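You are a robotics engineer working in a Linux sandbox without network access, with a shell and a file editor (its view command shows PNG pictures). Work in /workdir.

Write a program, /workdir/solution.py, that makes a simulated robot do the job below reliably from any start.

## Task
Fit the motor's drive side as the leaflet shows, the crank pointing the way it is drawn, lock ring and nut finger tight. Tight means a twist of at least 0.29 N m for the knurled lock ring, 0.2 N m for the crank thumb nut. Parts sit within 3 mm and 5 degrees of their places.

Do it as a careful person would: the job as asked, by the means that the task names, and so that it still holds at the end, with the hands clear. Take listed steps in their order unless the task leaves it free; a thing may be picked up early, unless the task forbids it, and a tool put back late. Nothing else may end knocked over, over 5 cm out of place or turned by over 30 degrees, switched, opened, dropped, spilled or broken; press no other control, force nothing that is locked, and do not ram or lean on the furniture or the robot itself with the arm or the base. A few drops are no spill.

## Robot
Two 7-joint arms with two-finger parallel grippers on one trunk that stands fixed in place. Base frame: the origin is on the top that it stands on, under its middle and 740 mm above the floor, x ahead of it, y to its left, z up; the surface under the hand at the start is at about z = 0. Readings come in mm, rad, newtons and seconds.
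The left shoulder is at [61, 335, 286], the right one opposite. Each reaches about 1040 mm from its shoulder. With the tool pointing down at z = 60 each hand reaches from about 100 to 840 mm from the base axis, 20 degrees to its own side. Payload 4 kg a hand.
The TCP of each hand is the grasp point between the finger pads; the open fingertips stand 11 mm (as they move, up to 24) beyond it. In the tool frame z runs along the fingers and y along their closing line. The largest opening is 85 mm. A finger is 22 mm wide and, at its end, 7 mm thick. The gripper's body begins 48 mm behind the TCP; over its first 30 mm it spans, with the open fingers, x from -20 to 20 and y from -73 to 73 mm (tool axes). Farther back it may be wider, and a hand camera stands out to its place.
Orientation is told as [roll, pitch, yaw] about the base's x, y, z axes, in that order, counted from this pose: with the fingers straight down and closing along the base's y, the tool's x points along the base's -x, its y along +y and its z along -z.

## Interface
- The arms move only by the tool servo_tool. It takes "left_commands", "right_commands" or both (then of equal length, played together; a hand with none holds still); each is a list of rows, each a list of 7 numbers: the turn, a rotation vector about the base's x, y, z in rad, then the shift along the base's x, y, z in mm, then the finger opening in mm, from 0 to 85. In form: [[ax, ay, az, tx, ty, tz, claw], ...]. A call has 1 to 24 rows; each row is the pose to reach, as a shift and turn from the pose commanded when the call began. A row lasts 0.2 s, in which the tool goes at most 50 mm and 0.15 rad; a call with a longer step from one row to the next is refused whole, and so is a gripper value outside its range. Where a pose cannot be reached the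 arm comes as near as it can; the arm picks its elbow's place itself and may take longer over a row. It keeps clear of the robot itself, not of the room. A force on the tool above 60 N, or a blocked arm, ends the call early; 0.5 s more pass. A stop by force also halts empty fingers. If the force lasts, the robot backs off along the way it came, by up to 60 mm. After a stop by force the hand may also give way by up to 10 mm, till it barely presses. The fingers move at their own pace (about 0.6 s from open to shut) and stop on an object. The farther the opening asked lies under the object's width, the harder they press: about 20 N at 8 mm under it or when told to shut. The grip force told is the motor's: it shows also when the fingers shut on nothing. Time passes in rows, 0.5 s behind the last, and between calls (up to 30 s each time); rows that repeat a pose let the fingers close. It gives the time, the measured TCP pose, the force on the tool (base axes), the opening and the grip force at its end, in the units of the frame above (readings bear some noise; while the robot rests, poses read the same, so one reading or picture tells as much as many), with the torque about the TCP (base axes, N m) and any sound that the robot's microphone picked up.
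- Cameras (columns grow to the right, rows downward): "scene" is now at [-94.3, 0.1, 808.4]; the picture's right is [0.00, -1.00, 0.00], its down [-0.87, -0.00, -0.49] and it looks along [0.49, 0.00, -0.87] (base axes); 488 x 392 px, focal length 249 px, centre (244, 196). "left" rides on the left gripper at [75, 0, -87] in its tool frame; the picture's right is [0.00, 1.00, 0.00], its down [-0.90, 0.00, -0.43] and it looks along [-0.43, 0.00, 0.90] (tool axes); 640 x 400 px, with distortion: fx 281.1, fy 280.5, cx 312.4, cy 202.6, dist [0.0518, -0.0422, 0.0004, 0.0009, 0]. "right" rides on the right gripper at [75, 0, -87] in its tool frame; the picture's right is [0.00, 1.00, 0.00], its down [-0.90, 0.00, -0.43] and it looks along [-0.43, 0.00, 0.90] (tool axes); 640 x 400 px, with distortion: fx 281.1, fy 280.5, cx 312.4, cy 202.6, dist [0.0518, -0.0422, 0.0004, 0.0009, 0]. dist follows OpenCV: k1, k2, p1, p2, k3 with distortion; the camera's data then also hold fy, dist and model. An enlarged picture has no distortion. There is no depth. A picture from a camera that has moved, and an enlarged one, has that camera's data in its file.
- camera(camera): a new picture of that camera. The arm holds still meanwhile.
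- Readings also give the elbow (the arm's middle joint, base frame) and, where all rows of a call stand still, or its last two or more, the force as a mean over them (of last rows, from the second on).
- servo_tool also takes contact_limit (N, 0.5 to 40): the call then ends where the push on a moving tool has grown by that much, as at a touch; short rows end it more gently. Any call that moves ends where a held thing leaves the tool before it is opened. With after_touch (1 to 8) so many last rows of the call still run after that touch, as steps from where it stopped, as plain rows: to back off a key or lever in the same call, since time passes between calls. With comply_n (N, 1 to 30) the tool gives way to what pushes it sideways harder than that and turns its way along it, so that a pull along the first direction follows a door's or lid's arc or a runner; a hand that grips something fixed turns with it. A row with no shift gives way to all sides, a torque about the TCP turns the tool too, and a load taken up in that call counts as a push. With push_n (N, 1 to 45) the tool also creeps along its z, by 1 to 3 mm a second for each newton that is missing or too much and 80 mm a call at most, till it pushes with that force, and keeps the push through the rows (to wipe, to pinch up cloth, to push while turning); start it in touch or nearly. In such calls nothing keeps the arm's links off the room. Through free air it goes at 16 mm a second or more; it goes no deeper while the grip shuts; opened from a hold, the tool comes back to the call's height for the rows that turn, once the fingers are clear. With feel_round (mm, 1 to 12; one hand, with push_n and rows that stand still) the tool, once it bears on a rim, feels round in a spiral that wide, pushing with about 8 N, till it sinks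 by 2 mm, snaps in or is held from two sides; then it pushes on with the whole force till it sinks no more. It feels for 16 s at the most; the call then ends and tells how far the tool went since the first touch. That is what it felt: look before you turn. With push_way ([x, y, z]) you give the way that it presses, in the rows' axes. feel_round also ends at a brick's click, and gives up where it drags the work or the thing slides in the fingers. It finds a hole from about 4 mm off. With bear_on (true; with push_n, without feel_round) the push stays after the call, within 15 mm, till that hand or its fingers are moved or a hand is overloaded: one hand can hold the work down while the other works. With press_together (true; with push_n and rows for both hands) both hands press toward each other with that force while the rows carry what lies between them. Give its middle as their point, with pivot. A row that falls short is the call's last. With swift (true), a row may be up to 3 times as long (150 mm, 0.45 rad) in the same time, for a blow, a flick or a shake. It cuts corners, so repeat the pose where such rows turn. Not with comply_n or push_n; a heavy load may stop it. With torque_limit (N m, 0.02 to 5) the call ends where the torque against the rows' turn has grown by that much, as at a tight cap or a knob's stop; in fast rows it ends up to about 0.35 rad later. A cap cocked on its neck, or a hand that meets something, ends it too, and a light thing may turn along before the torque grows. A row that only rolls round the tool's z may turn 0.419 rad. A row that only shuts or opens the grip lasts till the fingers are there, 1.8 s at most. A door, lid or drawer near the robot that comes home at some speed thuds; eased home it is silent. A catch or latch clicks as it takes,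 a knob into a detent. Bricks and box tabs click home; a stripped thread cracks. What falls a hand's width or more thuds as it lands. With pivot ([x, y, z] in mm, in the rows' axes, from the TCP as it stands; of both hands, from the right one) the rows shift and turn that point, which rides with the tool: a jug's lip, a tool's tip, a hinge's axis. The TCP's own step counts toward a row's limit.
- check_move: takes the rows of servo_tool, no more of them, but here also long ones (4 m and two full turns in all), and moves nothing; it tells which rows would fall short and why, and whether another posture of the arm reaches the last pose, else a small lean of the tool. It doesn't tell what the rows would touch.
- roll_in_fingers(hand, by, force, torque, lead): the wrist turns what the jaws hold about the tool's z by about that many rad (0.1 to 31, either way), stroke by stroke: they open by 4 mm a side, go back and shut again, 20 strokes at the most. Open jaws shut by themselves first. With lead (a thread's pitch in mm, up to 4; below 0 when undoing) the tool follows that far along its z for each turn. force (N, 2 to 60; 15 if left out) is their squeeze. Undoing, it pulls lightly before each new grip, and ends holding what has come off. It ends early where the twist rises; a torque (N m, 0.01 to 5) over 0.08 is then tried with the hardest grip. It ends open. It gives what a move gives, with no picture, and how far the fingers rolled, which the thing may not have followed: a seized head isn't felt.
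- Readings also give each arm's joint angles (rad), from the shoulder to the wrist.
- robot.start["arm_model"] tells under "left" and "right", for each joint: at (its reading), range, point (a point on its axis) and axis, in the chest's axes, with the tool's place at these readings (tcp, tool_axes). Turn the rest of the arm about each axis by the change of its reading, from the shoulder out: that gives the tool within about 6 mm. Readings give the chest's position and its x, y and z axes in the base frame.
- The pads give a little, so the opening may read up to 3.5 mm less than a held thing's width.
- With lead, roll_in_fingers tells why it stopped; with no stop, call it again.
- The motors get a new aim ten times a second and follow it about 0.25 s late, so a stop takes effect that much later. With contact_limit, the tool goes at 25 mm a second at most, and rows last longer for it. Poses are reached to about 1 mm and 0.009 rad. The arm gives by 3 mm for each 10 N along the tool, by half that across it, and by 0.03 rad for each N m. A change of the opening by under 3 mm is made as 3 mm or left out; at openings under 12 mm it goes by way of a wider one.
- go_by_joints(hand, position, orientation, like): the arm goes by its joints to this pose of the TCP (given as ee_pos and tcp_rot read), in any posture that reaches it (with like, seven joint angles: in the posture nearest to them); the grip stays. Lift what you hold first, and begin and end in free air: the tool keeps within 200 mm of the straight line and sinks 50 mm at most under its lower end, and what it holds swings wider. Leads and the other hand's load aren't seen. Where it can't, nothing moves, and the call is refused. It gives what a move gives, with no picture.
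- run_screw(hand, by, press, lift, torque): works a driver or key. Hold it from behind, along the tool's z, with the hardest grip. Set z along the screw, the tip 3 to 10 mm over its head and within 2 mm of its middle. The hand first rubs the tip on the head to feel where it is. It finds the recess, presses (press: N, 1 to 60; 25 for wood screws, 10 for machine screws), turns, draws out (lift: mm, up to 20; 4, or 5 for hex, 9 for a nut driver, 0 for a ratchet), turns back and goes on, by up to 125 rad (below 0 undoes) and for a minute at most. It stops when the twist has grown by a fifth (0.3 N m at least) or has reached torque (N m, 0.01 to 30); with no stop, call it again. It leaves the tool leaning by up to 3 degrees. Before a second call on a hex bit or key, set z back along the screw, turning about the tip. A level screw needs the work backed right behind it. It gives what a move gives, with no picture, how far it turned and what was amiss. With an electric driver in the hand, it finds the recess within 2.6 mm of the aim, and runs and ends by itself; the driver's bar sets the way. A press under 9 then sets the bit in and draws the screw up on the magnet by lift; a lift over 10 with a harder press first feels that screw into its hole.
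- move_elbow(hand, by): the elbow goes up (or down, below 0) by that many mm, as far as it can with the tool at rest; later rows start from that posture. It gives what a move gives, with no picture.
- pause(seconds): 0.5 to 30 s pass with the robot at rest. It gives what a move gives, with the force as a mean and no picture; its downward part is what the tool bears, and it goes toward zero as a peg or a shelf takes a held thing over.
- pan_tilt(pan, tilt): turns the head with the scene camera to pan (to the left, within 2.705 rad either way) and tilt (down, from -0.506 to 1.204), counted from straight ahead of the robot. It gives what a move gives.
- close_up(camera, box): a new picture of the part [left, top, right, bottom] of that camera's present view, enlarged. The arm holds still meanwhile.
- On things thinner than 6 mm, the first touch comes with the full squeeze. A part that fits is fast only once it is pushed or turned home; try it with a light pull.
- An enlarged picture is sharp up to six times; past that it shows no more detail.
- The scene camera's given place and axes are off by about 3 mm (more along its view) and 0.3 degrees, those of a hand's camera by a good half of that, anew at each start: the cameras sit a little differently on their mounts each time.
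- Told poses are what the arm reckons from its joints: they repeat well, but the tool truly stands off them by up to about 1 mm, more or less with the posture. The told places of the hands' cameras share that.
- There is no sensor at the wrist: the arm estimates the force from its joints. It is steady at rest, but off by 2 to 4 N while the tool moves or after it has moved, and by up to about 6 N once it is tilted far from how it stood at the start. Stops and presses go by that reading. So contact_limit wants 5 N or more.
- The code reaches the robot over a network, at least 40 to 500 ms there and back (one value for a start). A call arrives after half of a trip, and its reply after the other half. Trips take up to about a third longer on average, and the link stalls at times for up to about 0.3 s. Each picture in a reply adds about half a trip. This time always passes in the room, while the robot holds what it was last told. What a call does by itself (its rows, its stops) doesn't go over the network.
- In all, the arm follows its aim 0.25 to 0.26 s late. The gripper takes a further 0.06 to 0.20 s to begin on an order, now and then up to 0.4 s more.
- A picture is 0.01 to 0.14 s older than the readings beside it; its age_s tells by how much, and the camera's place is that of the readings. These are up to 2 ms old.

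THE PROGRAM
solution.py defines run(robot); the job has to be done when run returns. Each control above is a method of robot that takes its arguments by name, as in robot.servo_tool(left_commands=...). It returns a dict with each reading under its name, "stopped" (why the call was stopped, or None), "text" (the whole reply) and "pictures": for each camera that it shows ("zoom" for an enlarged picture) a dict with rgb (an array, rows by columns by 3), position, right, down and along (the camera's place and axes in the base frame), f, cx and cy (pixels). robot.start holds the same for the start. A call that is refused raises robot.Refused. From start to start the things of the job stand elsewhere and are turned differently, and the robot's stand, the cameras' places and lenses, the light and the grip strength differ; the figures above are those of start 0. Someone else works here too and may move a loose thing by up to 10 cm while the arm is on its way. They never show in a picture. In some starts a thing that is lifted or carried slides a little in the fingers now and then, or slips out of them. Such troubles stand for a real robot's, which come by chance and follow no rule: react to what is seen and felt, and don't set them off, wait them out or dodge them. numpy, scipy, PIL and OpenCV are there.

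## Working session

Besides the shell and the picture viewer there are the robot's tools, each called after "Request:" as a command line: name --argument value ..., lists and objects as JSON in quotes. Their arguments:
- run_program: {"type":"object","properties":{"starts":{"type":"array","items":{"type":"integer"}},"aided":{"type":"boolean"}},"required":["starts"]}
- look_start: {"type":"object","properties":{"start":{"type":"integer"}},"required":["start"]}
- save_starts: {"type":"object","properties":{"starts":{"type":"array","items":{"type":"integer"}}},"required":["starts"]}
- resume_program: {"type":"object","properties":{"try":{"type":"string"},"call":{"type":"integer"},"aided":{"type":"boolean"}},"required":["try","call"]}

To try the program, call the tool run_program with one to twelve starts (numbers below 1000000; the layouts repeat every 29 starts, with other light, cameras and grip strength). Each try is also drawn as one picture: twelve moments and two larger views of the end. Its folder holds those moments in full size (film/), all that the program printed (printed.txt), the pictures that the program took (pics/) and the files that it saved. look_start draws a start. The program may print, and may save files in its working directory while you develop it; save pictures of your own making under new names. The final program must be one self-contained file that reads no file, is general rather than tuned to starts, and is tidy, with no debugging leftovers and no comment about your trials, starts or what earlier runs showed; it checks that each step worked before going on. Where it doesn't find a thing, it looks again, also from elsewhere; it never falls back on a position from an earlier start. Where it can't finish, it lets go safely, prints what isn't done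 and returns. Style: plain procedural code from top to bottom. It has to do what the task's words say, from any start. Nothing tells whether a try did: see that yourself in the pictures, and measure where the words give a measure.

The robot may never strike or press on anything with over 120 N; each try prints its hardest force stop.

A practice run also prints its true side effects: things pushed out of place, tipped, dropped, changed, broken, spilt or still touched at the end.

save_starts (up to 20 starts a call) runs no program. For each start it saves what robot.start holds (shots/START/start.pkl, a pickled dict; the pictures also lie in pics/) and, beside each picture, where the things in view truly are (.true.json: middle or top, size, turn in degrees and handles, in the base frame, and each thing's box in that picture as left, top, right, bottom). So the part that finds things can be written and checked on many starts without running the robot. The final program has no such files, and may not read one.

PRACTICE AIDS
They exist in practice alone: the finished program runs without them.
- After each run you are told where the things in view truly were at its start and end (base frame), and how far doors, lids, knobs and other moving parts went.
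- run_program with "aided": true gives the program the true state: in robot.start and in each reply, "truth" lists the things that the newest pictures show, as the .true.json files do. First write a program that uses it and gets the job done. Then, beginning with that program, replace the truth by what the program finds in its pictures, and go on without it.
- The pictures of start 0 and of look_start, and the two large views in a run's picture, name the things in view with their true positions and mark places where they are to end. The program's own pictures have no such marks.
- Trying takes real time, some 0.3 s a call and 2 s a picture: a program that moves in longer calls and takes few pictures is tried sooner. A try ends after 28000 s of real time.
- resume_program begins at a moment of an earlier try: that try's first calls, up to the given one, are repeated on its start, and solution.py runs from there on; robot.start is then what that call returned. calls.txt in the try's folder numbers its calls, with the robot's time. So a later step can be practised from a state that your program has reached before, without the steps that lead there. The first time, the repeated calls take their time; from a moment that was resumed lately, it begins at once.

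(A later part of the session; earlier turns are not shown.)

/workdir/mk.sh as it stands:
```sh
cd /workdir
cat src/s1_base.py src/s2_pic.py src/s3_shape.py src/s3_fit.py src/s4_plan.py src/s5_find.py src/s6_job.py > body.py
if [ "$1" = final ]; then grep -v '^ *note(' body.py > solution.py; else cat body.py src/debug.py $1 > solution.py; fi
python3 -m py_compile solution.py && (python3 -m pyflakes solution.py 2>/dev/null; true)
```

```bash
cd /workdir; sed -i '208s/share > 0.4:/share > 0.44:/' src/s5_find.py; sh mk.sh final; python3 lint.py; wc solution.py; sed -n 1,420p solution.py
```

```text
unused top: {'run'}
 1560 10236 78435 solution.py
"""Fit the motor's drive side: seal, spacer, chainring, guard, lock ring, bush, crank and nut.

The motor and the parts are found by fitting their edges to the cameras' pictures. Each part is taken from the bench,
checked in the fingers, lowered over the spindle by feel, screwed down if it has a thread, and looked at in its seat.
Lengths are in mm and angles in rad; a pose is a 4 x 4 frame, and a part's frame lies in the middle of its underside.
"""
import cv2
import numpy as np
from scipy.spatial.transform import Rotation

HANDS = ("left", "right")
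SIDE = {"left": 1, "right": -1}
OTHER = {"left": "right", "right": "left"}
DOWN = np.diag([-1.0, 1.0, -1.0, 1.0])
UPPER_ARM, FOREARM, WRIST = 421.0, 314.0, 310.0
FINGER_HALF = 11.0

# Heights of the board, the motor's plate and the spindle's steps, and the walls' distances from the spindle.
BOARD_TOP, PLATE_TOP, HEX_TOP, THREAD_TOP, SHAFT_TOP, SQUARE_TOP, STUD_TOP = 9.0, 127.0, 163.0, 177.0, 187.0, 202.4, 216.0
SIDE_WALL, BACK_WALL = 635.0, 305.0
# How far from a grip the hand stops to look, and how high the TCP stays over the spindle and, at the least, round it.
LOOK_BACK, OVER_SPINDLE, LOWEST_OVER_STUD = 120.0, 262.0, 170.0

SPOKED = ("chainring", "guard")
FINDING_ORDER = ("chainring", "guard", "lock ring", "seal", "nut", "bush", "crank", "spacer")
THREADS = {"lock ring": {"pitch": 1.0, "twist": 0.29}, "nut": {"pitch": 1.25, "twist": 0.2}}

# The parts in the leaflet's order. seat: the underside's height when fitted; entry: where its close fit begins.
# face, tint: radius and colour of the top face; tilt: how far a ring may tip over an edge, 0 for parts that have a heading.
# width, opening: of the fingers in and before the grip; tips, grip top: the heights between which they may hold it.
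PARTS = {
    "seal": {"seat": 127.5, "entry": HEX_TOP, "radius": 26.0, "height": 9.0, "face": 23.7, "tint": (0.67, -0.32),
             "tilt": 0.4, "width": 24.0, "opening": 64.0, "tips": 0.8, "grip top": 9.0},
    "spacer": {"seat": 136.0, "entry": HEX_TOP, "radius": 26.0, "height": 9.0, "face": 23.7, "tint": (0.0, 0.0),
               "tilt": 0.4, "width": 52.0, "opening": 64.0, "tips": 0.8, "grip top": 9.0},
    "chainring": {"seat": 131.5, "entry": HEX_TOP - 13, "radius": 75.0, "height": 23.0, "face": 24.5, "tint": (-0.74, 0.62),
                  "tilt": 0.0, "width": 55.9, "opening": 66.0, "tips": 14.5, "grip top": 23.0},
    "guard": {"seat": 143.0, "entry": HEX_TOP - 12, "radius": 82.0, "height": 22.0, "face": 24.5, "tint": (0.0, 0.0),
              "tilt": 0.0, "width": 55.9, "opening": 66.0, "tips": 14.5, "grip top": 22.0},
    "lock ring": {"seat": 165.5, "entry": THREAD_TOP, "radius": 23.5, "height": 11.0, "face": 19.5, "tint": (1.45, -0.11),
                  "tilt": 0.4, "width": 46.4, "opening": 59.0, "tips": 1.5, "grip top": 11.0},
    "bush": {"seat": 177.5, "entry": SHAFT_TOP, "radius": 14.0, "height": 9.0, "face": 11.7, "tint": (0.27, -0.95),
             "tilt": 0.6, "width": 28.0, "opening": 41.0, "tips": 0.8, "grip top": 9.0},
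    "crank": {"seat": 186.8, "entry": SQUARE_TOP, "radius": 17.5, "height": 18.0, "face": 13.0, "tint": (0.0, 0.0),
              "tilt": 0.0, "width": 25.5, "opening": 39.0, "tips": 1.0, "grip top": 16.0, "length": 152.0},
    "nut": {"seat": 205.0, "entry": STUD_TOP, "radius": 13.5, "height": 14.0, "face": 9.0, "tint": (-0.74, 0.62),
            "tilt": 0.8, "width": 27.6, "opening": 40.0, "tips": 3.0, "grip top": 14.0},
}

# The newest readings, and what is known of the things and of what the hands hold.
now = {}


class Trouble(Exception):
    """A step that did not work."""


# ---------------------------------------------------------------- frames

def shift(x=0.0, y=0.0, z=0.0):
    frame = np.eye(4)
    frame[:3, 3] = x, y, z
    return frame


def turn(x=0.0, y=0.0, z=0.0):
    frame = np.eye(4)
    frame[:3, :3] = Rotation.from_rotvec([x, y, z]).as_matrix()
    return frame


def apply(frame, points):
    return np.asarray(points, float) @ frame[:3, :3].T + frame[:3, 3]


def turn_between(start, end):
    return Rotation.from_matrix(end[:3, :3] @ start[:3, :3].T).as_rotvec()


def swing_to(axis):
    """The shortest turn that takes the upright to this axis, as a rotation vector."""
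    sine = np.hypot(axis[0], axis[1])
    return np.array([-axis[1], axis[0], 0.0]) * np.arctan2(sine, axis[2]) / max(sine, 1e-9)


def tilt_of(frame):
    return np.arccos(np.clip(abs(frame[2, 2]), 0, 1))


def yaw_of(frame):
    level = turn(*-swing_to(frame[:3, 2])) @ frame
    return np.arctan2(level[1, 0], level[0, 0])


def gap(one, other):
    return np.linalg.norm(one[:3, 3] - other[:3, 3])


def angle_gap(one, other):
    return np.linalg.norm(turn_between(one, other))


def wrap(angle, period=2 * np.pi):
    return (angle + period / 2) % period - period / 2


# ---------------------------------------------------------------- the arms

def call(control, **arguments):
    try:
        reply = getattr(now["robot"], control)(**arguments)
    except now["robot"].Refused as refusal:
        raise Trouble("%s was refused: %s" % (control, refusal)) from None
    now.update(reply)
    return reply


def tool(hand):
    frame = shift(*now[hand + "_ee_pos"])
    frame[:3, :3] = Rotation.from_euler("xyz", now[hand + "_tcp_rot"]).as_matrix()
    return frame @ DOWN


def shoulder(hand):
    points = np.array(now["arm_model"][hand]["point"])
    return np.array([points[0, 0], points[0, 1], points[1, 2]]) + now["chest position"]


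def tip_reach(opening):
    """How far the fingertips stand beyond the TCP."""
    return np.interp(opening, [10, 27, 40, 55, 70, 85], [24.2, 23.6, 22.4, 20.0, 16.1, 10.9])


def to_polar(hand, pose):
    """Wrist radius and bearing about the shoulder, TCP height, wrist roll and the tool's lean."""
    out = apply(pose, [0, 0, -WRIST]) - shoulder(hand)
    bearing = np.arctan2(out[1], out[0])
    roll = wrap(yaw_of(pose @ DOWN) - bearing - np.pi)
    return np.array([np.hypot(out[0], out[1]), bearing, pose[2, 3], roll, *swing_to(-pose[:3, 2])[:2]])


def from_polar(hand, polar):
    radius, bearing, height, roll, lean_x, lean_y = polar
    pose = turn(lean_x, lean_y) @ turn(z=roll + bearing + np.pi) @ DOWN
    wrist = shoulder(hand)[:2] + radius * np.array([np.cos(bearing), np.sin(bearing)])
    pose[:3, 3] = *(wrist + WRIST * pose[:2, 2]), height
    return pose


def present_polar(hand):
    polar = to_polar(hand, tool(hand))
    by_joint = -SIDE[hand] * now[hand + "_joint angles"][6]
    polar[3] = by_joint + wrap(polar[3] - by_joint)
    return polar


def line(start, end, step=30.0):
    """Poses along the straight way between two poses, without the first."""
    way, spin = end[:3, 3] - start[:3, 3], turn_between(start, end)
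    count = int(max(1, np.ceil(np.linalg.norm(way) / step), np.ceil(np.linalg.norm(spin) / 0.12)))
    poses = []
    for share in np.arange(1, count + 1) / count:
        pose = turn(*spin * share) @ start
        pose[:3, 3] = start[:3, 3] + way * share
        poses.append(pose)
    return poses


def arc(hand, start, end, step=35.0):
    """Poses along a way round the shoulder, on which the wrist never winds past its stop."""
    marks = [from_polar(hand, start + (end - start) * share) for share in np.linspace(0, 1, 9)]
    length, spin = max(map(gap, marks, marks[1:])), max(map(angle_gap, marks, marks[1:]))
    count = int(max(1, np.ceil(8 * length / step), np.ceil(8 * spin / 0.13)))
    return [from_polar(hand, start + (end - start) * (k + 1) / count) for k in range(count)]


def rows_for(hand, poses):
    here, rows, last = tool(hand), [], np.zeros(3)
    for pose in poses:
        spin = turn_between(here, pose)
        last = spin if np.linalg.norm(spin - last) < np.pi else spin * (1 - 2 * np.pi / np.linalg.norm(spin))
        rows.append([*map(float, last), *map(float, pose[:3, 3] - here[:3, 3]), now["claw"][hand]])
    return rows


def in_reach(hand, poses):
    picks = np.unique(np.linspace(0, len(poses) - 1, 24).round().astype(int))
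    try:
        reply = now["robot"].check_move(**{hand + "_commands": rows_for(hand, [poses[k] for k in picks])})
    except now["robot"].Refused:
        return False
    return not any("fall short" in key for key in reply)


def servo(hand, poses, **options):
    """One call along these poses. Tells why it was stopped, if it was."""
    return call("servo_tool", **{hand + "_commands": rows_for(hand, poses)}, **options)["stopped"]


def wall_room(point):
    """How far a point lies from the wall at the bench's right end."""
    return SIDE_WALL - apply(np.linalg.inv(now["spindle"]), point)[0]


def follow(hand, poses):
    """Go along poses; near the wall in short stretches, between which an elbow that has wandered is raised."""
    first = True
    while poses:
        if wall_room(now[hand + "_elbow"]) < 190 and SIDE[hand] * elbow_aside(hand) > 20:
            call("move_elbow", hand=hand, by=120)
        lively = wall_room(shoulder(hand)) < 260 or abs(elbow_aside(hand)) > 100
        count = int(np.clip((wall_room(now[hand + "_elbow"]) - 100) / (30 if lively else 8), 4, 20))
        batch, poses = poses[:count], poses[count:]
        stopped = servo(hand, batch if first else line(tool(hand), batch[0], 45.0)[:4] + batch[1:])
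        if stopped:
            raise Trouble("the %s arm was stopped: %s" % (hand, stopped))
        if gap(tool(hand), batch[-1]) > 12:
            raise Trouble("the %s arm fell short" % hand)
        first = False


def move(hand, pose, step=30.0):
    follow(hand, line(tool(hand), pose, step))


def set_claw(hand, opening):
    now["claw"][hand] = float(opening)
    servo(hand, [tool(hand)])


def route(hand, pose, height):
    """Three legs of poses: up to a height, round to over a pose, and down to it."""
    start, end = present_polar(hand), to_polar(hand, pose)
    high_start, high_end = start.copy(), end.copy()
    high_start[2], high_end[2] = max(start[2], height), max(end[2], height)
    return [arc(hand, a, b) if np.abs(a - b).max() > 1e-6 else []
            for a, b in ((start, high_start), (high_start, high_end), (high_end, end))]


def upright_joints(hand, pose):
    """Joint angles near which the elbow stands straight over the line from shoulder to wrist."""
    radius, bearing, _, roll = to_polar(hand, pose)[:4]
    rise = apply(pose, [0, 0, -WRIST])[2] - shoulder(hand)[2]
    span = np.hypot(radius, rise)
    bend = np.arccos(np.clip((span ** 2 - UPPER_ARM ** 2 - FOREARM ** 2) / (2 * UPPER_ARM * FOREARM), -1, 1))
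    lift = np.arctan2(radius, rise) - np.arctan2(FOREARM * np.sin(bend), UPPER_ARM + FOREARM * np.cos(bend))
    return [-SIDE[hand] * bearing, lift, 0.0, bend, 0.0, np.pi - lift - bend, -SIDE[hand] * roll]


def elbow_aside(hand):
    bearing = to_polar(hand, tool(hand))[1]
    out = np.array(now[hand + "_elbow"]) - shoulder(hand)
    return out[1] * np.cos(bearing) - out[0] * np.sin(bearing)


def by_joints(hand, pose):
    try:
        call("go_by_joints", hand=hand, position=pose[:3, 3].tolist(),
             orientation=Rotation.from_matrix((pose @ DOWN)[:3, :3]).as_euler("xyz").tolist(),
             like=[float(angle) for angle in upright_joints(hand, pose)])
    except Trouble:
        call("move_elbow", hand=hand, by=100)


def raise_elbow(hand):
    """Bring an elbow that has wandered sideways back up, with the empty hand high."""
    if abs(elbow_aside(hand)) > (60 if wall_room(now[hand + "_elbow"]) > 170 else 15):
        by_joints(hand, tool(hand))


def tip_to(hand, pose):
    """Tilt the tool far over, in short stretches between which the elbow is raised again."""
    for step in line(tool(hand), pose)[1:-1:2] + [pose]:
        move(hand, step)
        if abs(elbow_aside(hand)) > 40:
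            call("move_elbow", hand=hand, by=100)


# ---------------------------------------------------------------- pictures

def project(picture, points):
    """Pixel columns and rows of points; whole numbers are the pixels' middles."""
    rays = np.asarray(points, float) - picture["position"]
    depth = np.maximum(rays @ picture["along"], 1.0)
    x, y = rays @ picture["right"] / depth, rays @ picture["down"] / depth
    if picture.get("dist") is not None:
        square = np.minimum(x * x + y * y, 2.0)
        bulge = 1 + picture["dist"][0] * square + picture["dist"][1] * square ** 2
        x, y = x * bulge, y * bulge
    return np.stack([picture["cx"] + picture["f"] * x, picture["cy"] + picture.get("fy", picture["f"]) * y], -1) - 0.5


def lens_of(camera):
    """Where a camera is and how it sees, without taking a picture."""
    lens = dict(now["lenses"][camera])
    if camera in HANDS:
        ride = tool(camera) @ np.linalg.inv(now["start tools"][camera])
        lens["position"] = apply(ride, lens["position"])
        for axis in ("right", "down", "along"):
            lens[axis] = ride[:3, :3] @ lens[axis]
    return lens


def look(camera, points):
    """An enlarged picture that takes in these points, as far as the camera sees them."""
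    lens = lens_of(camera)
    size = np.array(lens["rgb"].shape[1::-1], float)
    pixels = np.clip(project(lens, points), 0, size)
    low, high = pixels.min(0), pixels.max(0)
    half = size / 2 * np.clip(((high - low) / size).max(), 1 / 6, 1)
    middle = np.clip((low + high) / 2, half, size - half)
    box = [int(round(edge)) for edge in (*(middle - half), *(middle + half))]
    picture = dict(call("close_up", camera=camera, box=box)["pictures"]["zoom"])
    axes = tool(camera)[:3, :3] if camera in HANDS else np.eye(3)
    picture["position"] = picture["position"] + axes @ now["camera error"][camera]
    if camera in HANDS:
        picture["fingers"] = np.zeros(picture["rgb"].shape[:2], np.uint8)
        for finger in apply(tool(camera), hand_points(now[camera + "_opening"])[:24]).reshape(2, 12, 3):
            cv2.fillConvexPoly(picture["fingers"], cv2.convexHull(project(picture, finger).astype(np.int32)), 1)
    return picture


def drum(middle, radius, low, high):
    """Points round an upright drum."""
    angles = np.arange(12) * np.pi / 6
    return np.array([[middle[0] + radius * np.cos(a), middle[1] + radius * np.sin(a), z]
                     for a in angles for z in (low, high)])


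# ---------------------------------------------------------------- shapes, as the edges that a camera sees

def shape(points=np.zeros((0, 3)), tangents=np.zeros((0, 3)), solids=()):
    return {"points": np.asarray(points, float), "tangents": np.asarray(tangents, float), "solids": list(solids)}


def joined(*shapes):
    return shape(np.vstack([each["points"] for each in shapes]), np.vstack([each["tangents"] for each in shapes]),
                 [prism for each in shapes for prism in each["solids"]])


def placed(frame, each):
    back = np.linalg.inv(frame)
    return shape(apply(frame, each["points"]), each["tangents"] @ frame[:3, :3].T,
                 [(prism[0] @ back, *prism[1:]) for prism in each["solids"]])


def around(count, each):
    return joined(*[placed(turn(z=2 * np.pi * k / count), each) for k in range(count)])


def stroke(start, end, count):
    start, way = np.array(start, float), np.subtract(end, start)
    return shape(start + np.outer((np.arange(count) + 0.5) / count, way), np.tile(way / np.linalg.norm(way), (count, 1)))


def bow(radius, z, first, last, count):
    angles = np.radians(first + (last - first) * (np.arange(count) + 0.5) / count)
    cos, sin = np.cos(angles), np.sin(angles)
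    return shape(np.column_stack([radius * cos, radius * sin, np.full(count, z)]), np.column_stack([-sin, cos, 0 * cos]))


def mirrored(each):
    return joined(each, placed(np.diag([1.0, -1.0, 1.0, 1.0]), each))


def rim(radius, z, sides=0):
    """A circle, or a polygon with a flat towards x at this distance from its middle."""
    if not sides:
        return bow(radius, z, 0, 360, 12 * int(np.clip(radius // 5 + 2, 1 if radius < 3.5 else 2, 8)))
    half = 0.9 * radius * np.tan(np.pi / sides)
    return around(sides, stroke((radius, -half, z), (radius, half, z), 8))


def solid(outer, low, high, sides=0, inner=0.0, inner_sides=0):
    """A prism that hides the edges behind it."""
    return shape(solids=[(np.eye(4), outer, sides, inner, inner_sides, low, high)])


def post(radius, low, high, sides=0, bevel=0.0):
    return joined(rim(radius - bevel, high, sides), rim(radius, low, sides), solid(radius - bevel, low, high, sides))


def tube(outer, inner, low, high, sides=0, bevel=0.0):
    return joined(rim(outer - bevel, high), rim(outer, low), rim(inner, high, sides), rim(inner, low, sides),
                  solid(outer - max(bevel, 0), low, high, 0, inner, sides))


def spoked(hub_low, hub_top, inner, spoke_root, spoke_end):
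    spokes = around(6, joined(mirrored(stroke(spoke_root, spoke_end, 8)), bow(inner, 1.5, 9, 51, 12)))
    return joined(tube(27.35, 18.85, hub_low, hub_top, sides=6), spokes)


def motor_shape():
    plate = joined(bow(66.0, 123.8, -103, 103, 48), placed(shift(-62.2), bow(51.6, 123.8, 103, 257, 24)),
                   mirrored(stroke((-15.3, 64.2, 123.8), (-74.2, 50.2, 123.8), 12)))
    screws = [placed(shift(x, y), rim(2.75, 128.7)) for x, y in ((50.5, 29.1), (10.1, 57.4), (-80.4, 39.6))]
    return joined(plate, mirrored(joined(*screws)), post(20.95, 127, 133.6), post(17.77, 133.6, HEX_TOP, sides=6),
                  post(16.3, HEX_TOP, THREAD_TOP), post(8.95, THREAD_TOP, SHAFT_TOP),
                  post(6.22, SHAFT_TOP, SQUARE_TOP, sides=4), post(4.0, SQUARE_TOP, STUD_TOP - 1), rim(2.95, STUD_TOP))


TOOTH = joined(mirrored(stroke((72.25, 2.55, 1.5), (73.25, 2.15, 1.5), 1)), bow(68.9, 1.5, 4.9, 5.1, 1))
SHAPES = {
    "motor": motor_shape(),
    "seal": tube(26.03, 21.33, 0.65, 8.65, bevel=0.4),
    "spacer": tube(26.03, 21.33, 0.65, 8.7, bevel=0.57),
    "chainring": joined(spoked(13.1, 22.9, 61.4, (31, 7.6, 13.2), (58.4, 5.8, 3.0)), around(36, TOOTH),
                        solid(68, 0, 1.5, inner=61.5)),
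    "guard": joined(spoked(12.3, 21.7, 65.9, (31, 8.35, 13.4), (62.9, 6.35, 4.3)), rim(82.1, 1.3),
                    solid(82, 0, 1.3, inner=66)),
    "lock ring": tube(23.2, 16.7, 0.1, 10.75),
    "bush": tube(13.97, 9.55, 0.5, 8.9, bevel=0.26),
    "crank": joined(tube(17.65, 6.6, 0.8, 17.2, sides=4), bow(16.25, 18, 0, 360, 24),
                    placed(shift(151.8), joined(rim(12.7, 16), rim(6.7, 16))),
                    mirrored(joined(stroke((20, 13.7, 14), (134, 10.4, 14), 20), stroke((20, 11.3, 16), (134, 8, 16), 8)))),
    "nut": joined(tube(13.65, 4.47, 3.9, 13.7), rim(4.47, 0)),
}


# ---------------------------------------------------------------- fitting shapes to pictures
```

```bash
cd /workdir; sed -n 420,860p solution.py
```

```text
# ---------------------------------------------------------------- fitting shapes to pictures

def reach_across(points, sides):
    radius = np.hypot(points[..., 0], points[..., 1])
    return radius * np.cos(wrap(np.arctan2(points[..., 1], points[..., 0]), 2 * np.pi / sides)) if sides else radius


def hidden(points, eye, solids):
    """Which points have a solid between them and the eye."""
    rays = eye - points
    gone = np.zeros(len(points), bool)
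    for frame, outer, sides, inner, inner_sides, low, high in solids:
        start, way = apply(frame, points), rays @ frame[:3, :3].T
        rise = np.where(np.abs(way[:, 2]) < 1e-6, 1e-6, way[:, 2])
        ends = np.clip((np.array([[low + 0.1], [high - 0.1]]) - start[:, 2]) / rise, 0, 1)
        shares = ends[0] + np.linspace(0, 1, 7)[:, None] * (ends[1] - ends[0])
        samples = start + shares[..., None] * way
        inside = reach_across(samples, sides) < outer - 0.1
        if inner:
            inside &= reach_across(samples, inner_sides) > inner + 0.1
        gone |= inside.any(0) & (ends[0] != ends[1])
    return gone


def contrast(picture):
    """The picture's colour gradients, as the parts xx, xy and yy of their products, against the grain."""
    if "contrast" not in picture:
        smooth = cv2.GaussianBlur(np.log(picture["rgb"].astype(np.float32) + 25), (0, 0), 1.0)
        dx, dy = cv2.Sobel(smooth, -1, 1, 0) / 8, cv2.Sobel(smooth, -1, 0, 1) / 8
        products = np.dstack([(dx * dx).mean(2), (dx * dy).mean(2), (dy * dy).mean(2)])
        grain = np.percentile(np.sqrt(products[..., 0] + products[..., 2]), 40)
        picture["contrast"] = products / np.float32(2.2 * grain + 0.002) ** 2
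    return picture["contrast"]


def sample(image, pixels):
    pixels = pixels.astype(np.float32)
    return cv2.remap(image, pixels[..., 0], pixels[..., 1], cv2.INTER_LINEAR)


def seen_edges(picture, model, pose):
    """The points of a shape that the camera can see, and their tangents, in the shape's own frame."""
    each = placed(pose, model)
    pixels = project(picture, each["points"])
    keep = ((pixels > 3) & (pixels < np.array(picture["rgb"].shape[1::-1]) - 4)).all(1)
    keep &= ~hidden(each["points"], picture["position"], each["solids"] + picture.get("screens", []))
    if "fingers" in picture:
        keep &= sample(picture["fingers"], pixels[None])[0] == 0
    return model["points"][keep], model["tangents"][keep]


def drawn(picture, edges, pose):
    """Places in space, pixels and the pixels' normals of edge points."""
    points = apply(pose, edges[0])
    pixels = project(picture, points)
    along = project(picture, points + 0.1 * edges[1] @ pose[:3, :3].T) - pixels
    return points, pixels, along[:, ::-1] * [1, -1] / np.maximum(np.linalg.norm(along, axis=1, keepdims=True), 1e-9)


def pixels_per_mm(picture, point):
    return picture["f"] / max((point - picture["position"]) @ picture["along"], 20.0)


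def nearest_edges(picture, pixels, normals, spread):
    """For each point the likeliest sharp edge along its normal: how many pixels off, and how sure."""
    reach = int(2.5 * spread) + 5
    offsets = np.arange(-reach, reach + 1.0)
    products = sample(contrast(picture), pixels[:, None] + offsets[:, None] * normals[:, None])
    cos2, sin2 = normals[:, :1] ** 2 - normals[:, 1:] ** 2, 2 * normals[:, :1] * normals[:, 1:]
    aligned = (products[..., 0] - products[..., 2]) * cos2 + 2 * products[..., 1] * sin2
    strength = np.sqrt(np.maximum(2.5 * aligned - 1.5 * (products[..., 0] + products[..., 2]), 0))
    before, middle, after = strength[:, 2:-4], strength[:, 3:-3], strength[:, 4:-2]
    sharp = np.maximum(middle - 0.8 * np.minimum(strength[:, :-6], strength[:, 6:]), 0)
    sure = np.where((middle >= before) & (middle > after), sharp ** 2 / (sharp ** 2 + 1) * (0.8 + 0.2 * sharp / (sharp + 6)), 0)
    off = offsets[3:-3] + np.clip((after - before) / np.maximum(2 * (2 * middle - before - after), 1e-6), -0.5, 0.5)
    sure = sure * np.exp(-0.5 * (off / spread) ** 2)
    best = sure.argmax(1)[:, None]
    return np.take_along_axis(off, best, 1)[:, 0], np.take_along_axis(sure, best, 1)[:, 0]


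def refine(pictures, model, pose, doubt, spreads=(1.5, 1.0, 0.7, 0.5, 0.35, 0.25, 0.25), prior=None):
    """Draw a shape onto the pictures' edges. doubt: how far it may be from the prior, in mm and rad, by its axes.

    Gives the pose and the share of the shape's edges that lie on edges of the pictures.
    """
    prior = pose if prior is None else prior
    axes = np.kron(np.eye(2), prior[:3, :3])
    stiffness = axes @ np.diag(1 / np.square(doubt)) @ axes.T
    for count, spread in enumerate(spreads):
        if count % 3 == 0:
            edges = [seen_edges(picture, model, pose) for picture in pictures]
        weights = stiffness.copy()
        pull = stiffness @ np.concatenate([prior[:3, 3] - pose[:3, 3], turn_between(pose, prior)])
        shares = []
        for picture, seen in zip(pictures, edges):
            if len(seen[0]) < 12:
                continue
            points, pixels, normals = drawn(picture, seen, pose)
            scale = pixels_per_mm(picture, points.mean(0))
            off, sure = nearest_edges(picture, pixels, normals, np.hypot(spread * scale, 0.7))
            slope = np.column_stack([((project(picture, points + step) - pixels) * normals).sum(1) for step in np.eye(3)])
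            slope = np.hstack([slope, np.cross(points - pose[:3, 3], slope)])
            trust = sure * 40 / len(sure) / np.hypot(0.5 * spread * scale, 0.4) ** 2
            weights += slope.T @ (slope * trust[:, None])
            pull += slope.T @ (off * trust)
            shares.append(sure.mean() * min(1.0, len(sure) / (0.3 * len(model["points"]))))
        if not shares:
            return pose, 0.0
        step = np.linalg.solve(weights, pull)
        pose = shift(*pose[:3, 3] + step[:3]) @ turn(*step[3:]) @ shift(*-pose[:3, 3]) @ pose
    return pose, float(np.mean(shares))


def edge_field(picture):
    """Thin, sharp edges as complex numbers: their sureness, turned by twice their normal's angle."""
    if "field" not in picture:
        xx, xy, yy = np.moveaxis(contrast(picture), 2, 0)
        doubled = xx - yy + 2j * xy
        strength = np.sqrt(np.abs(doubled))
        normal = np.dstack([np.cos(np.angle(doubled) / 2), np.sin(np.angle(doubled) / 2)])
        grid = np.dstack(np.meshgrid(np.arange(xx.shape[1]), np.arange(xx.shape[0])))
        beside = {step: sample(strength, grid + step * normal) for step in (-3, -1, 1, 3)}
        sharp = np.maximum(strength - 0.8 * np.minimum(beside[-3], beside[3]), 0)
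        sure = np.where((strength >= beside[-1]) & (strength > beside[1]), sharp ** 2 / (sharp ** 2 + 1), 0)
        sure *= (0.7 + 0.3 * sharp / (sharp + 6)) / np.abs(normal).max(2) / (strength ** 2 + 1e-6)
        picture["field"] = (np.dstack([doubled.real, doubled.imag]) * sure[..., None]).astype(np.float32)
    return picture["field"]


def slide(picture, model, poses, reach, blur=0.8, heed=1.0):
    """Slide each pose across the picture by up to reach mm; gives (score, pose) where it matches best."""
    scale = pixels_per_mm(picture, apply(poses[0], model["points"].mean(0)))
    shrink = min(1.0, 1.1 / (blur * scale))
    field = cv2.GaussianBlur(edge_field(picture) * np.float32(heed), (0, 0), blur * scale) * np.float32(2.5 * blur * scale)
    field = cv2.resize(field, None, fx=shrink, fy=shrink, interpolation=cv2.INTER_LINEAR)
    steps = int(reach * scale * shrink) + 1
    field = np.pad(field, ((steps + 1, steps + 1), (steps + 1, steps + 1), (0, 0)))
    found = []
    for pose in poses:
        edges = seen_edges(picture, model, pose)
        if len(edges[0]) < 12:
            continue
        points, pixels, normals = drawn(picture, edges, pose)
        column, row = np.round((pixels + 0.5) * shrink + 0.5).astype(int).T
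        stencil = np.zeros((np.ptp(row) + 1, np.ptp(column) + 1, 2), np.float32)
        np.add.at(stencil, (row - row.min(), column - column.min()),
                  np.column_stack([normals[:, 0] ** 2 - normals[:, 1] ** 2, 2 * normals[:, 0] * normals[:, 1]]))
        window = field[row.min():row.max() + 2 * steps + 1, column.min():column.max() + 2 * steps + 1]
        _, score, _, place = cv2.minMaxLoc(cv2.matchTemplate(window, stencil, cv2.TM_CCORR))
        middle = points.mean(0)
        goal = on_level(picture, project(picture, middle) + (np.array(place) - steps) / shrink, middle[2])
        found.append((score / max(len(row), 0.3 * len(model["points"])), shift(*goal - middle) @ pose))
    return sorted(found, key=lambda pair: -pair[0])


def on_level(picture, pixel, height):
    """The point at this height that an enlarged picture shows at this pixel."""
    ray = (picture["along"] + (pixel[0] + 0.5 - picture["cx"]) / picture["f"] * picture["right"]
           + (pixel[1] + 0.5 - picture["cy"]) / picture.get("fy", picture["f"]) * picture["down"])
    return picture["position"] + ray * (height - picture["position"][2]) / min(ray[2], -1e-3)


def match(picture, model, poses, reach, doubt, best=6):
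    """The pose near one of these that fits the picture best, and its share of matched edges."""
    fits = [refine([picture], model, pose, doubt) for _, pose in slide(picture, model, poses, reach)[:best]]
    return max(fits, key=lambda fit: fit[1], default=(poses[0], 0.0))


# ---------------------------------------------------------------- choosing a grip

def hand_points(opening):
    """Points on the outside of the fingers, the gripper's body, the camera and the wrist, in the tool frame."""
    tip, half = tip_reach(opening), opening / 2
    points = [(x, side * y, z) for side in (-1, 1) for x in (-FINGER_HALF, 0, FINGER_HALF)
              for y, z in ((half, tip), (half + 7, tip), (half + 9, tip - 22), (half + 22, tip - 42))]
    points += [(x, y, z) for x in (-20, 20) for y in (-73, -36, 0, 36, 73) for z in (-48, -78)]
    points += [(x, y, z) for x, z in ((55, -78), (95, -95), (105, -120), (85, -170)) for y in (-24, 24)]
    points += [(52 * np.cos(a), 52 * np.sin(a), z) for a in np.arange(12) * np.pi / 6 for z in (-80, -150, -230, -320)]
    return np.array(points)


def block(frame, half_x, half_y, radius, top):
    """An upright obstacle: a rectangle with a rounded margin, up to a height."""
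    return frame[0, 3], frame[1, 3], yaw_of(frame), half_x, half_y, radius, top


def motor_blocks():
    spindle = now["spindle"]
    blocks = [block(spindle @ shift(-30), 95, 70, 0, 30), block(spindle @ shift(-70), 50, 68, 0, 48),
              block(spindle, 0, 0, 85 if "chainring" in now["fitted"] else 27, 166), block(spindle, 0, 0, 18, STUD_TOP)]
    blocks += [block(spindle @ shift(-back), 0, 0, 66.5 - back / 8, PLATE_TOP) for back in (0, 21, 42, 63)]
    return blocks + [part_block("crank", spindle @ shift(z=PARTS["crank"]["seat"]))] * ("crank" in now["fitted"])


def room_blocks():
    """The leaflet, the two walls, the head's post and the arms' feet."""
    spindle = now["spindle"]
    return ([block(spindle @ shift(-295, 220), 230, 85, 0, 270), block(spindle @ shift(SIDE_WALL + 60), 100, 900, 0, 2000),
             block(spindle @ shift(0, BACK_WALL + 100), 1200, 100, 0, 2000), block(shift(-30), 50, 10, 35, 900)]
            + [block(shift(*shoulder(hand)), 0, 0, 55, 350) for hand in HANDS])


def part_block(name, pose):
    part = PARTS[name]
    half = part.get("length", 0) / 2
    top = apply(pose, [[0, 0, part["height"]], [2 * half, 0, part["height"]]])[:, 2].max()
    return block(pose @ shift(half, 0, part["height"] / 2), half, 0, part["radius"], top + part["radius"] * tilt_of(pose))


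def blocks_but(name):
    others = [part_block(other, pose) for other, pose in now["places"].items() if other != name]
    return motor_blocks() + room_blocks() + others


def distances(points, blocks):
    """From each point to each obstacle: beside it, and above it."""
    x, y, yaw, half_x, half_y, radius, top = np.array(blocks).T
    dx, dy = points[..., 0, None] - x, points[..., 1, None] - y
    along = np.abs(dx * np.cos(yaw) + dy * np.sin(yaw)) - half_x
    across = np.abs(dy * np.cos(yaw) - dx * np.sin(yaw)) - half_y
    beside = np.hypot(np.maximum(along, 0), np.maximum(across, 0)) + np.minimum(np.maximum(along, across), 0)
    return beside - radius, points[..., 2, None] - top


def clearance(points, blocks):
    return np.maximum(*distances(points, blocks)).min()


def board_block():
    return block(now["spindle"] @ shift(-25, -30), 360, 135, 0, BOARD_TOP)


def ground(points):
    """The height of the bench or the board under points, with a margin round the board."""
    return np.where(distances(points, [board_block()])[0][..., 0] < 2.0, BOARD_TOP, 0.0)


def grip_spots(name):
    """Frames on a part's underside at which the fingers can take it, and what each costs."""
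    if name == "crank":
        return [(shift(along, 0, 7) @ turn(z=yaw) @ turn(x=slant) @ shift(z=-7),
                 abs(along - 66) / 2 + 100 * abs(slant) + (0 if 55 < along < 90 and yaw == slant == 0 else 60))
                for along in (66, 80, 45, 105, 28, 125) for yaw in (0, np.pi) for slant in (0, -0.17, 0.17, -0.3, 0.3)]
    return [(turn(z=yaw), 0) for yaw in np.radians(np.arange(0, 360, 30 if name in SPOKED else 15))]


def grip_pose(name, pose, spot, lean):
    """The tool's pose for a grip that leans about the closing line, and how far the ground holds it up."""
    part = PARTS[name]
    rise = part["grip top"] - part["tips"] - 1
    slope = max(abs(np.tan(lean)), 1e-6)
    far_side = min(rise / slope, 2 * FINGER_HALF / np.cos(lean) - rise * slope)
    aside = np.sign(lean) * (FINGER_HALF * np.cos(lean) - (far_side - rise * slope) / 2)
    grip = (pose @ spot @ shift(-aside, 0, part["tips"] + FINGER_HALF * abs(np.sin(lean))) @ turn(y=lean) @ DOWN
            @ shift(z=-tip_reach(part["width"])))
    shut, spread = (apply(grip, hand_points(part[state])[:24]) for state in ("width", "opening"))
    raised = max(0.0, (ground(shut) + 0.8 - shut[:, 2]).max(), (ground(spread) - 1.0 - spread[:, 2]).max())
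    return shift(z=raised) @ grip, raised


def strain(hand, pose):
    """A cost for how near a pose lies to the ends of the arm's reach or to the other arm; infinite beyond them."""
    span = np.linalg.norm(apply(pose, [0, 0, -WRIST]) - shoulder(hand))
    _, bearing, _, roll = to_polar(hand, pose)[:4]
    beside_other = np.linalg.norm(pose[:2, 3] - shoulder(OTHER[hand])[:2])
    elbow = shoulder(hand) + UPPER_ARM * np.sin(upright_joints(hand, pose)[1]) * np.array([np.cos(bearing), np.sin(bearing), 0])
    if not 250 < span < 720 or abs(roll) > 2.8 or abs(bearing) > 2.4 or beside_other < 170 or wall_room(elbow) < 135:
        return np.inf
    return (max(0, 285 - span) / 2 + max(0, span - 450) / 20 + 25 * max(0, abs(roll) - 1.9) + abs(roll)
            + max(0, 190 - wall_room(elbow)) + max(0, 260 - beside_other) / 2 + max(0, -SIDE[hand] * pose[1, 3] - 170) / 2
            + 2 * angle_gap(tool(hand), pose))


def crowding(points, blocks):
    """A cost for how near the hand comes to obstacles; infinite if it meets one before the fingers' last stretch, made by feel."""
    fingers, rest = points[:24], points[24:]
    room = min(clearance(rest, blocks), 3 * (rest[:, 2] - ground(rest)).min())
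    if room < 1:
        return np.inf
    room = min(room, clearance(fingers, blocks))
    return 12 * max(0, 9 - room) + 0.3 * max(0, 40 - room)


def swept_hand(opening):
    outline = hand_points(opening)
    return np.vstack([outline - [0, 0, back] for back in (0, 25, 60, LOOK_BACK)])


def on_edge(pose):
    return tilt_of(pose) > 1.15


def grip_choices(name, pose):
    """Ways to take a part, as (cost, hand, tool pose). A ring on its edge is taken across its level diameter."""
    part, spots = PARTS[name], grip_spots(name)
    if on_edge(pose):
        pose = shift(*apply(pose, [0, 0, part["height"] / 2]) - [0, 0, 7]) @ turn(z=np.arctan2(pose[1, 2], pose[0, 2]))
        spots = [(turn(z=yaw), 0) for yaw in (0, np.pi)]
    blocks, outline = blocks_but(name), swept_hand(part["opening"])
    choices = []
    for spot, spot_cost in spots:
        for lean in np.radians([0, -12, 12, -24, 24, -36, 36, -46, 46, -58, 58, -70, 70]):
            grip, raised = grip_pose(name, pose, spot, lean)
            if tilt_of(grip) > 0.85 or raised > part["grip top"] - part["tips"] - 3:
                continue
            cost = max(spot_cost, 60 * (lean != 0)) + 25 * abs(lean) + 25 * tilt_of(grip) + 8 * raised + 30 * abs(grip[2, 1])
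            cost += crowding(apply(grip, outline), blocks)
            for hand in HANDS if cost < np.inf else ():
                total = cost + max(strain(hand, grip), strain(hand, grip @ shift(z=-LOOK_BACK)))
                total += sum(25 * (grip[:3, 2] @ failed[:3, 2] > 0.99) + 25 * (hand == used and angle_gap(grip, failed) < 0.4)
                             for used, failed in now["failed grips"] if gap(grip, failed) < 15)
                choices.append((total, hand, grip))
    return choices


def outline_of(name, margin=0.0):
    """Points round a part, in its own frame."""
    part = PARTS[name]
    stations = np.linspace(0, part["length"], 5) if "length" in part else [0]
    return np.vstack([drum((x, 0), part["radius"] + margin, 0, part["height"]) for x in stations])


def way_to(hand, pose, then=()):
    """A way to a pose, as low as may be, that the arm can go and on which hand and load touch nothing; or None."""
    name, hold = now["held"][hand] or (None, None)
    outline = hand_points(max(now["claw"][hand], now[hand + "_opening"]))
    outline = np.vstack([outline, apply(hold, outline_of(name))]) if name else outline
    blocks = blocks_but(name) + [block(np.eye(4), 2000, 2000, 0, BOARD_TOP)]
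    least = min(clearance(apply(end, outline), blocks) for end in (tool(hand), pose))
    for height in (40, 70, 100, 140, 200, 270, 330, 400):
        up, over, down = route(hand, pose, height)
        ends = [clearance(apply(end, outline), blocks) for end in ((up or [tool(hand)])[-1], (over or [pose])[-1])]
        rooms = [clearance(apply(step, outline), blocks) for step in over]
        short = gap(tool(hand), pose) < 15 and angle_gap(tool(hand), pose) < 0.1
        sparing = height >= 200 or max(height, tool(hand)[2, 3], pose[2, 3]) < 70
        if short or min(rooms + ends) > (min(18, max(min(ends), 4) - 1) if sparing else 18):
            if all(clearance(apply(step, outline), blocks) > min(least, 3) - 2 for step in up + down):
                if in_reach(hand, up + over + down + [pose] + list(then)):
                    return up + over + down + [pose]
    return None


def first_way(choices, then=lambda pose: ()):
    """Go to the cheapest of these (cost, hand, pose) that a way leads to; tells which it was."""
    refused = []
    for _, hand, pose in sorted((choice for choice in choices if choice[0] < np.inf), key=lambda choice: choice[0]):
        if len(refused) < 25 and not any(hand == used and angle_gap(pose, other) < 0.2 and gap(pose, other) < 30
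                                         for used, other in refused):
            park(OTHER[hand])
            way = way_to(hand, pose, then(pose))
            if way:
                follow(hand, way)
                return hand, pose
            refused.append((hand, pose))
    raise Trouble("no way leads there")


def park(hand):
    """Bring a hand high up to its own side; next to the wall, far enough forward to keep the elbow off it."""
    y = SIDE[hand] * max(SIDE[hand] * now["spindle"][1, 3] + 340, 290)
    spots = [(330, y), (400, y)] if wall_room(shoulder(hand)) > 200 else [(480, y + 100)]
    poses = [shift(*spot, 380) @ turn(z=yaw * SIDE[hand] * np.pi / 2) @ DOWN for spot in spots for yaw in (1, -1)]
    if min(gap(tool(hand), pose) for pose in poses) < 15:
        return
    for pose in sorted(poses, key=lambda pose: pose[0, 3] + abs(to_polar(hand, pose)[3] - present_polar(hand)[3])):
        way = way_to(hand, pose)
        if way:
            follow(hand, way)
            break
    else:
        servo(hand, line(tool(hand), shift(z=max(0, 380 - tool(hand)[2, 3])) @ tool(hand)))
        by_joints(hand, poses[0])
    raise_elbow(hand)


# ---------------------------------------------------------------- finding things

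def tints(picture):
    """Red and blue against green, as logarithms, with the camera's cast taken out."""
    if "tints" not in picture:
        logs = np.log(cv2.GaussianBlur(picture["rgb"].astype(np.float32), (0, 0), 0.8) + 4)
        ratios = logs[..., [0, 2]] - logs[..., 1:2]
        picture["tints"] = ratios - np.median(ratios, (0, 1))
    return picture["tints"]


def has_tint(name, ratios):
    return np.linalg.norm(ratios - PARTS[name]["tint"], axis=-1) < 0.22 + 0.25 * np.linalg.norm(PARTS[name]["tint"])


def right_colour(picture, name, pose):
    """Whether a part has its colour at this pose: on its top face, on its wall, since the top may shine, or on its arm."""
    part = PARTS[name]
    tracks = [rim(part["face"], part["height"] - 0.3)] + [rim(part["radius"], part["height"] / 2)] * any(part["tint"])
    for track in tracks + [stroke((25, 0, 16), (130, 0, 16), 30)] * (name == "crank"):
        points = apply(pose, seen_edges(picture, track, pose)[0])
        if len(points) > 8 and has_tint(name, sample(tints(picture), project(picture, points)[None])[0]).mean() > 0.35:
            return True
    return False


def from_above(picture, height):
    """The picture redrawn as if its camera looked straight down."""
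    size = np.array(picture["rgb"].shape[1::-1])
    middle, eye = on_level(picture, size / 2, height), picture["position"]
    corners = np.array([on_level(picture, size * corner, height) for corner in ((0, 0), (0, 1), (1, 0), (1, 1))])
    scale = pixels_per_mm(picture, middle)
    low, high = np.maximum(corners.min(0), middle - 400 / scale), np.minimum(corners.max(0), middle + 400 / scale)
    x, y = np.meshgrid(np.arange(high[0], low[0], -1 / scale), np.arange(high[1], low[1], -1 / scale), indexing="ij")
    pixels = project(picture, np.dstack([x, y, np.full_like(x, height)])).astype(np.float32)
    return {"rgb": cv2.remap(picture["rgb"], pixels, None, cv2.INTER_LINEAR, borderMode=cv2.BORDER_REFLECT),
            "within": ((pixels > 2) & (pixels < size - 3)).all(2), "source": picture, "low": low, "high": high,
            "position": eye, "right": np.array([0, -1.0, 0]), "down": np.array([-1.0, 0, 0]), "along": np.array([0, 0, -1.0]),
            "f": scale * (eye[2] - height), "cx": (high[1] - eye[1]) * scale + 0.5, "cy": (high[0] - eye[0]) * scale + 0.5}


def uncovered(view, blocks):
    """The pixels of a view that show none of these obstacles."""
    free = view["within"].astype(np.uint8)
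    for x, y, yaw, half_x, half_y, radius, top in blocks:
        corners = apply(shift(x, y) @ turn(z=yaw), [(a * half_x, b * half_y, 0) for a in (-1, 1) for b in (-1, 1)])
        outline = np.vstack([drum(corner, radius + 2, 0, top if top < 0.6 * view["position"][2] else 0) for corner in corners])
        cv2.fillConvexPoly(free, cv2.convexHull(project(view, outline).astype(np.int32)), 0)
    return free


def middle_of(name):
    return np.array([PARTS[name].get("length", 0) / 2, 0, PARTS[name]["height"] / 2])


def postures(name):
    """The turns in which a part may lie."""
    if name in SPOKED or name == "crank":
        return [turn(z=yaw) for yaw in np.radians(np.arange(0, 60 if name in SPOKED else 360, 3))]
    return [np.eye(4)] + [turn(tilt * np.cos(way), tilt * np.sin(way)) for way in np.arange(8) * np.pi / 4
                          for tilt in PARTS[name]["tilt"] * np.array([0.5, 1.0])]


def edge_postures(name):
    """The turns in which a ring may stand on its edge, if it has been in the fingers and so may have fallen."""
    part = PARTS[name]
```

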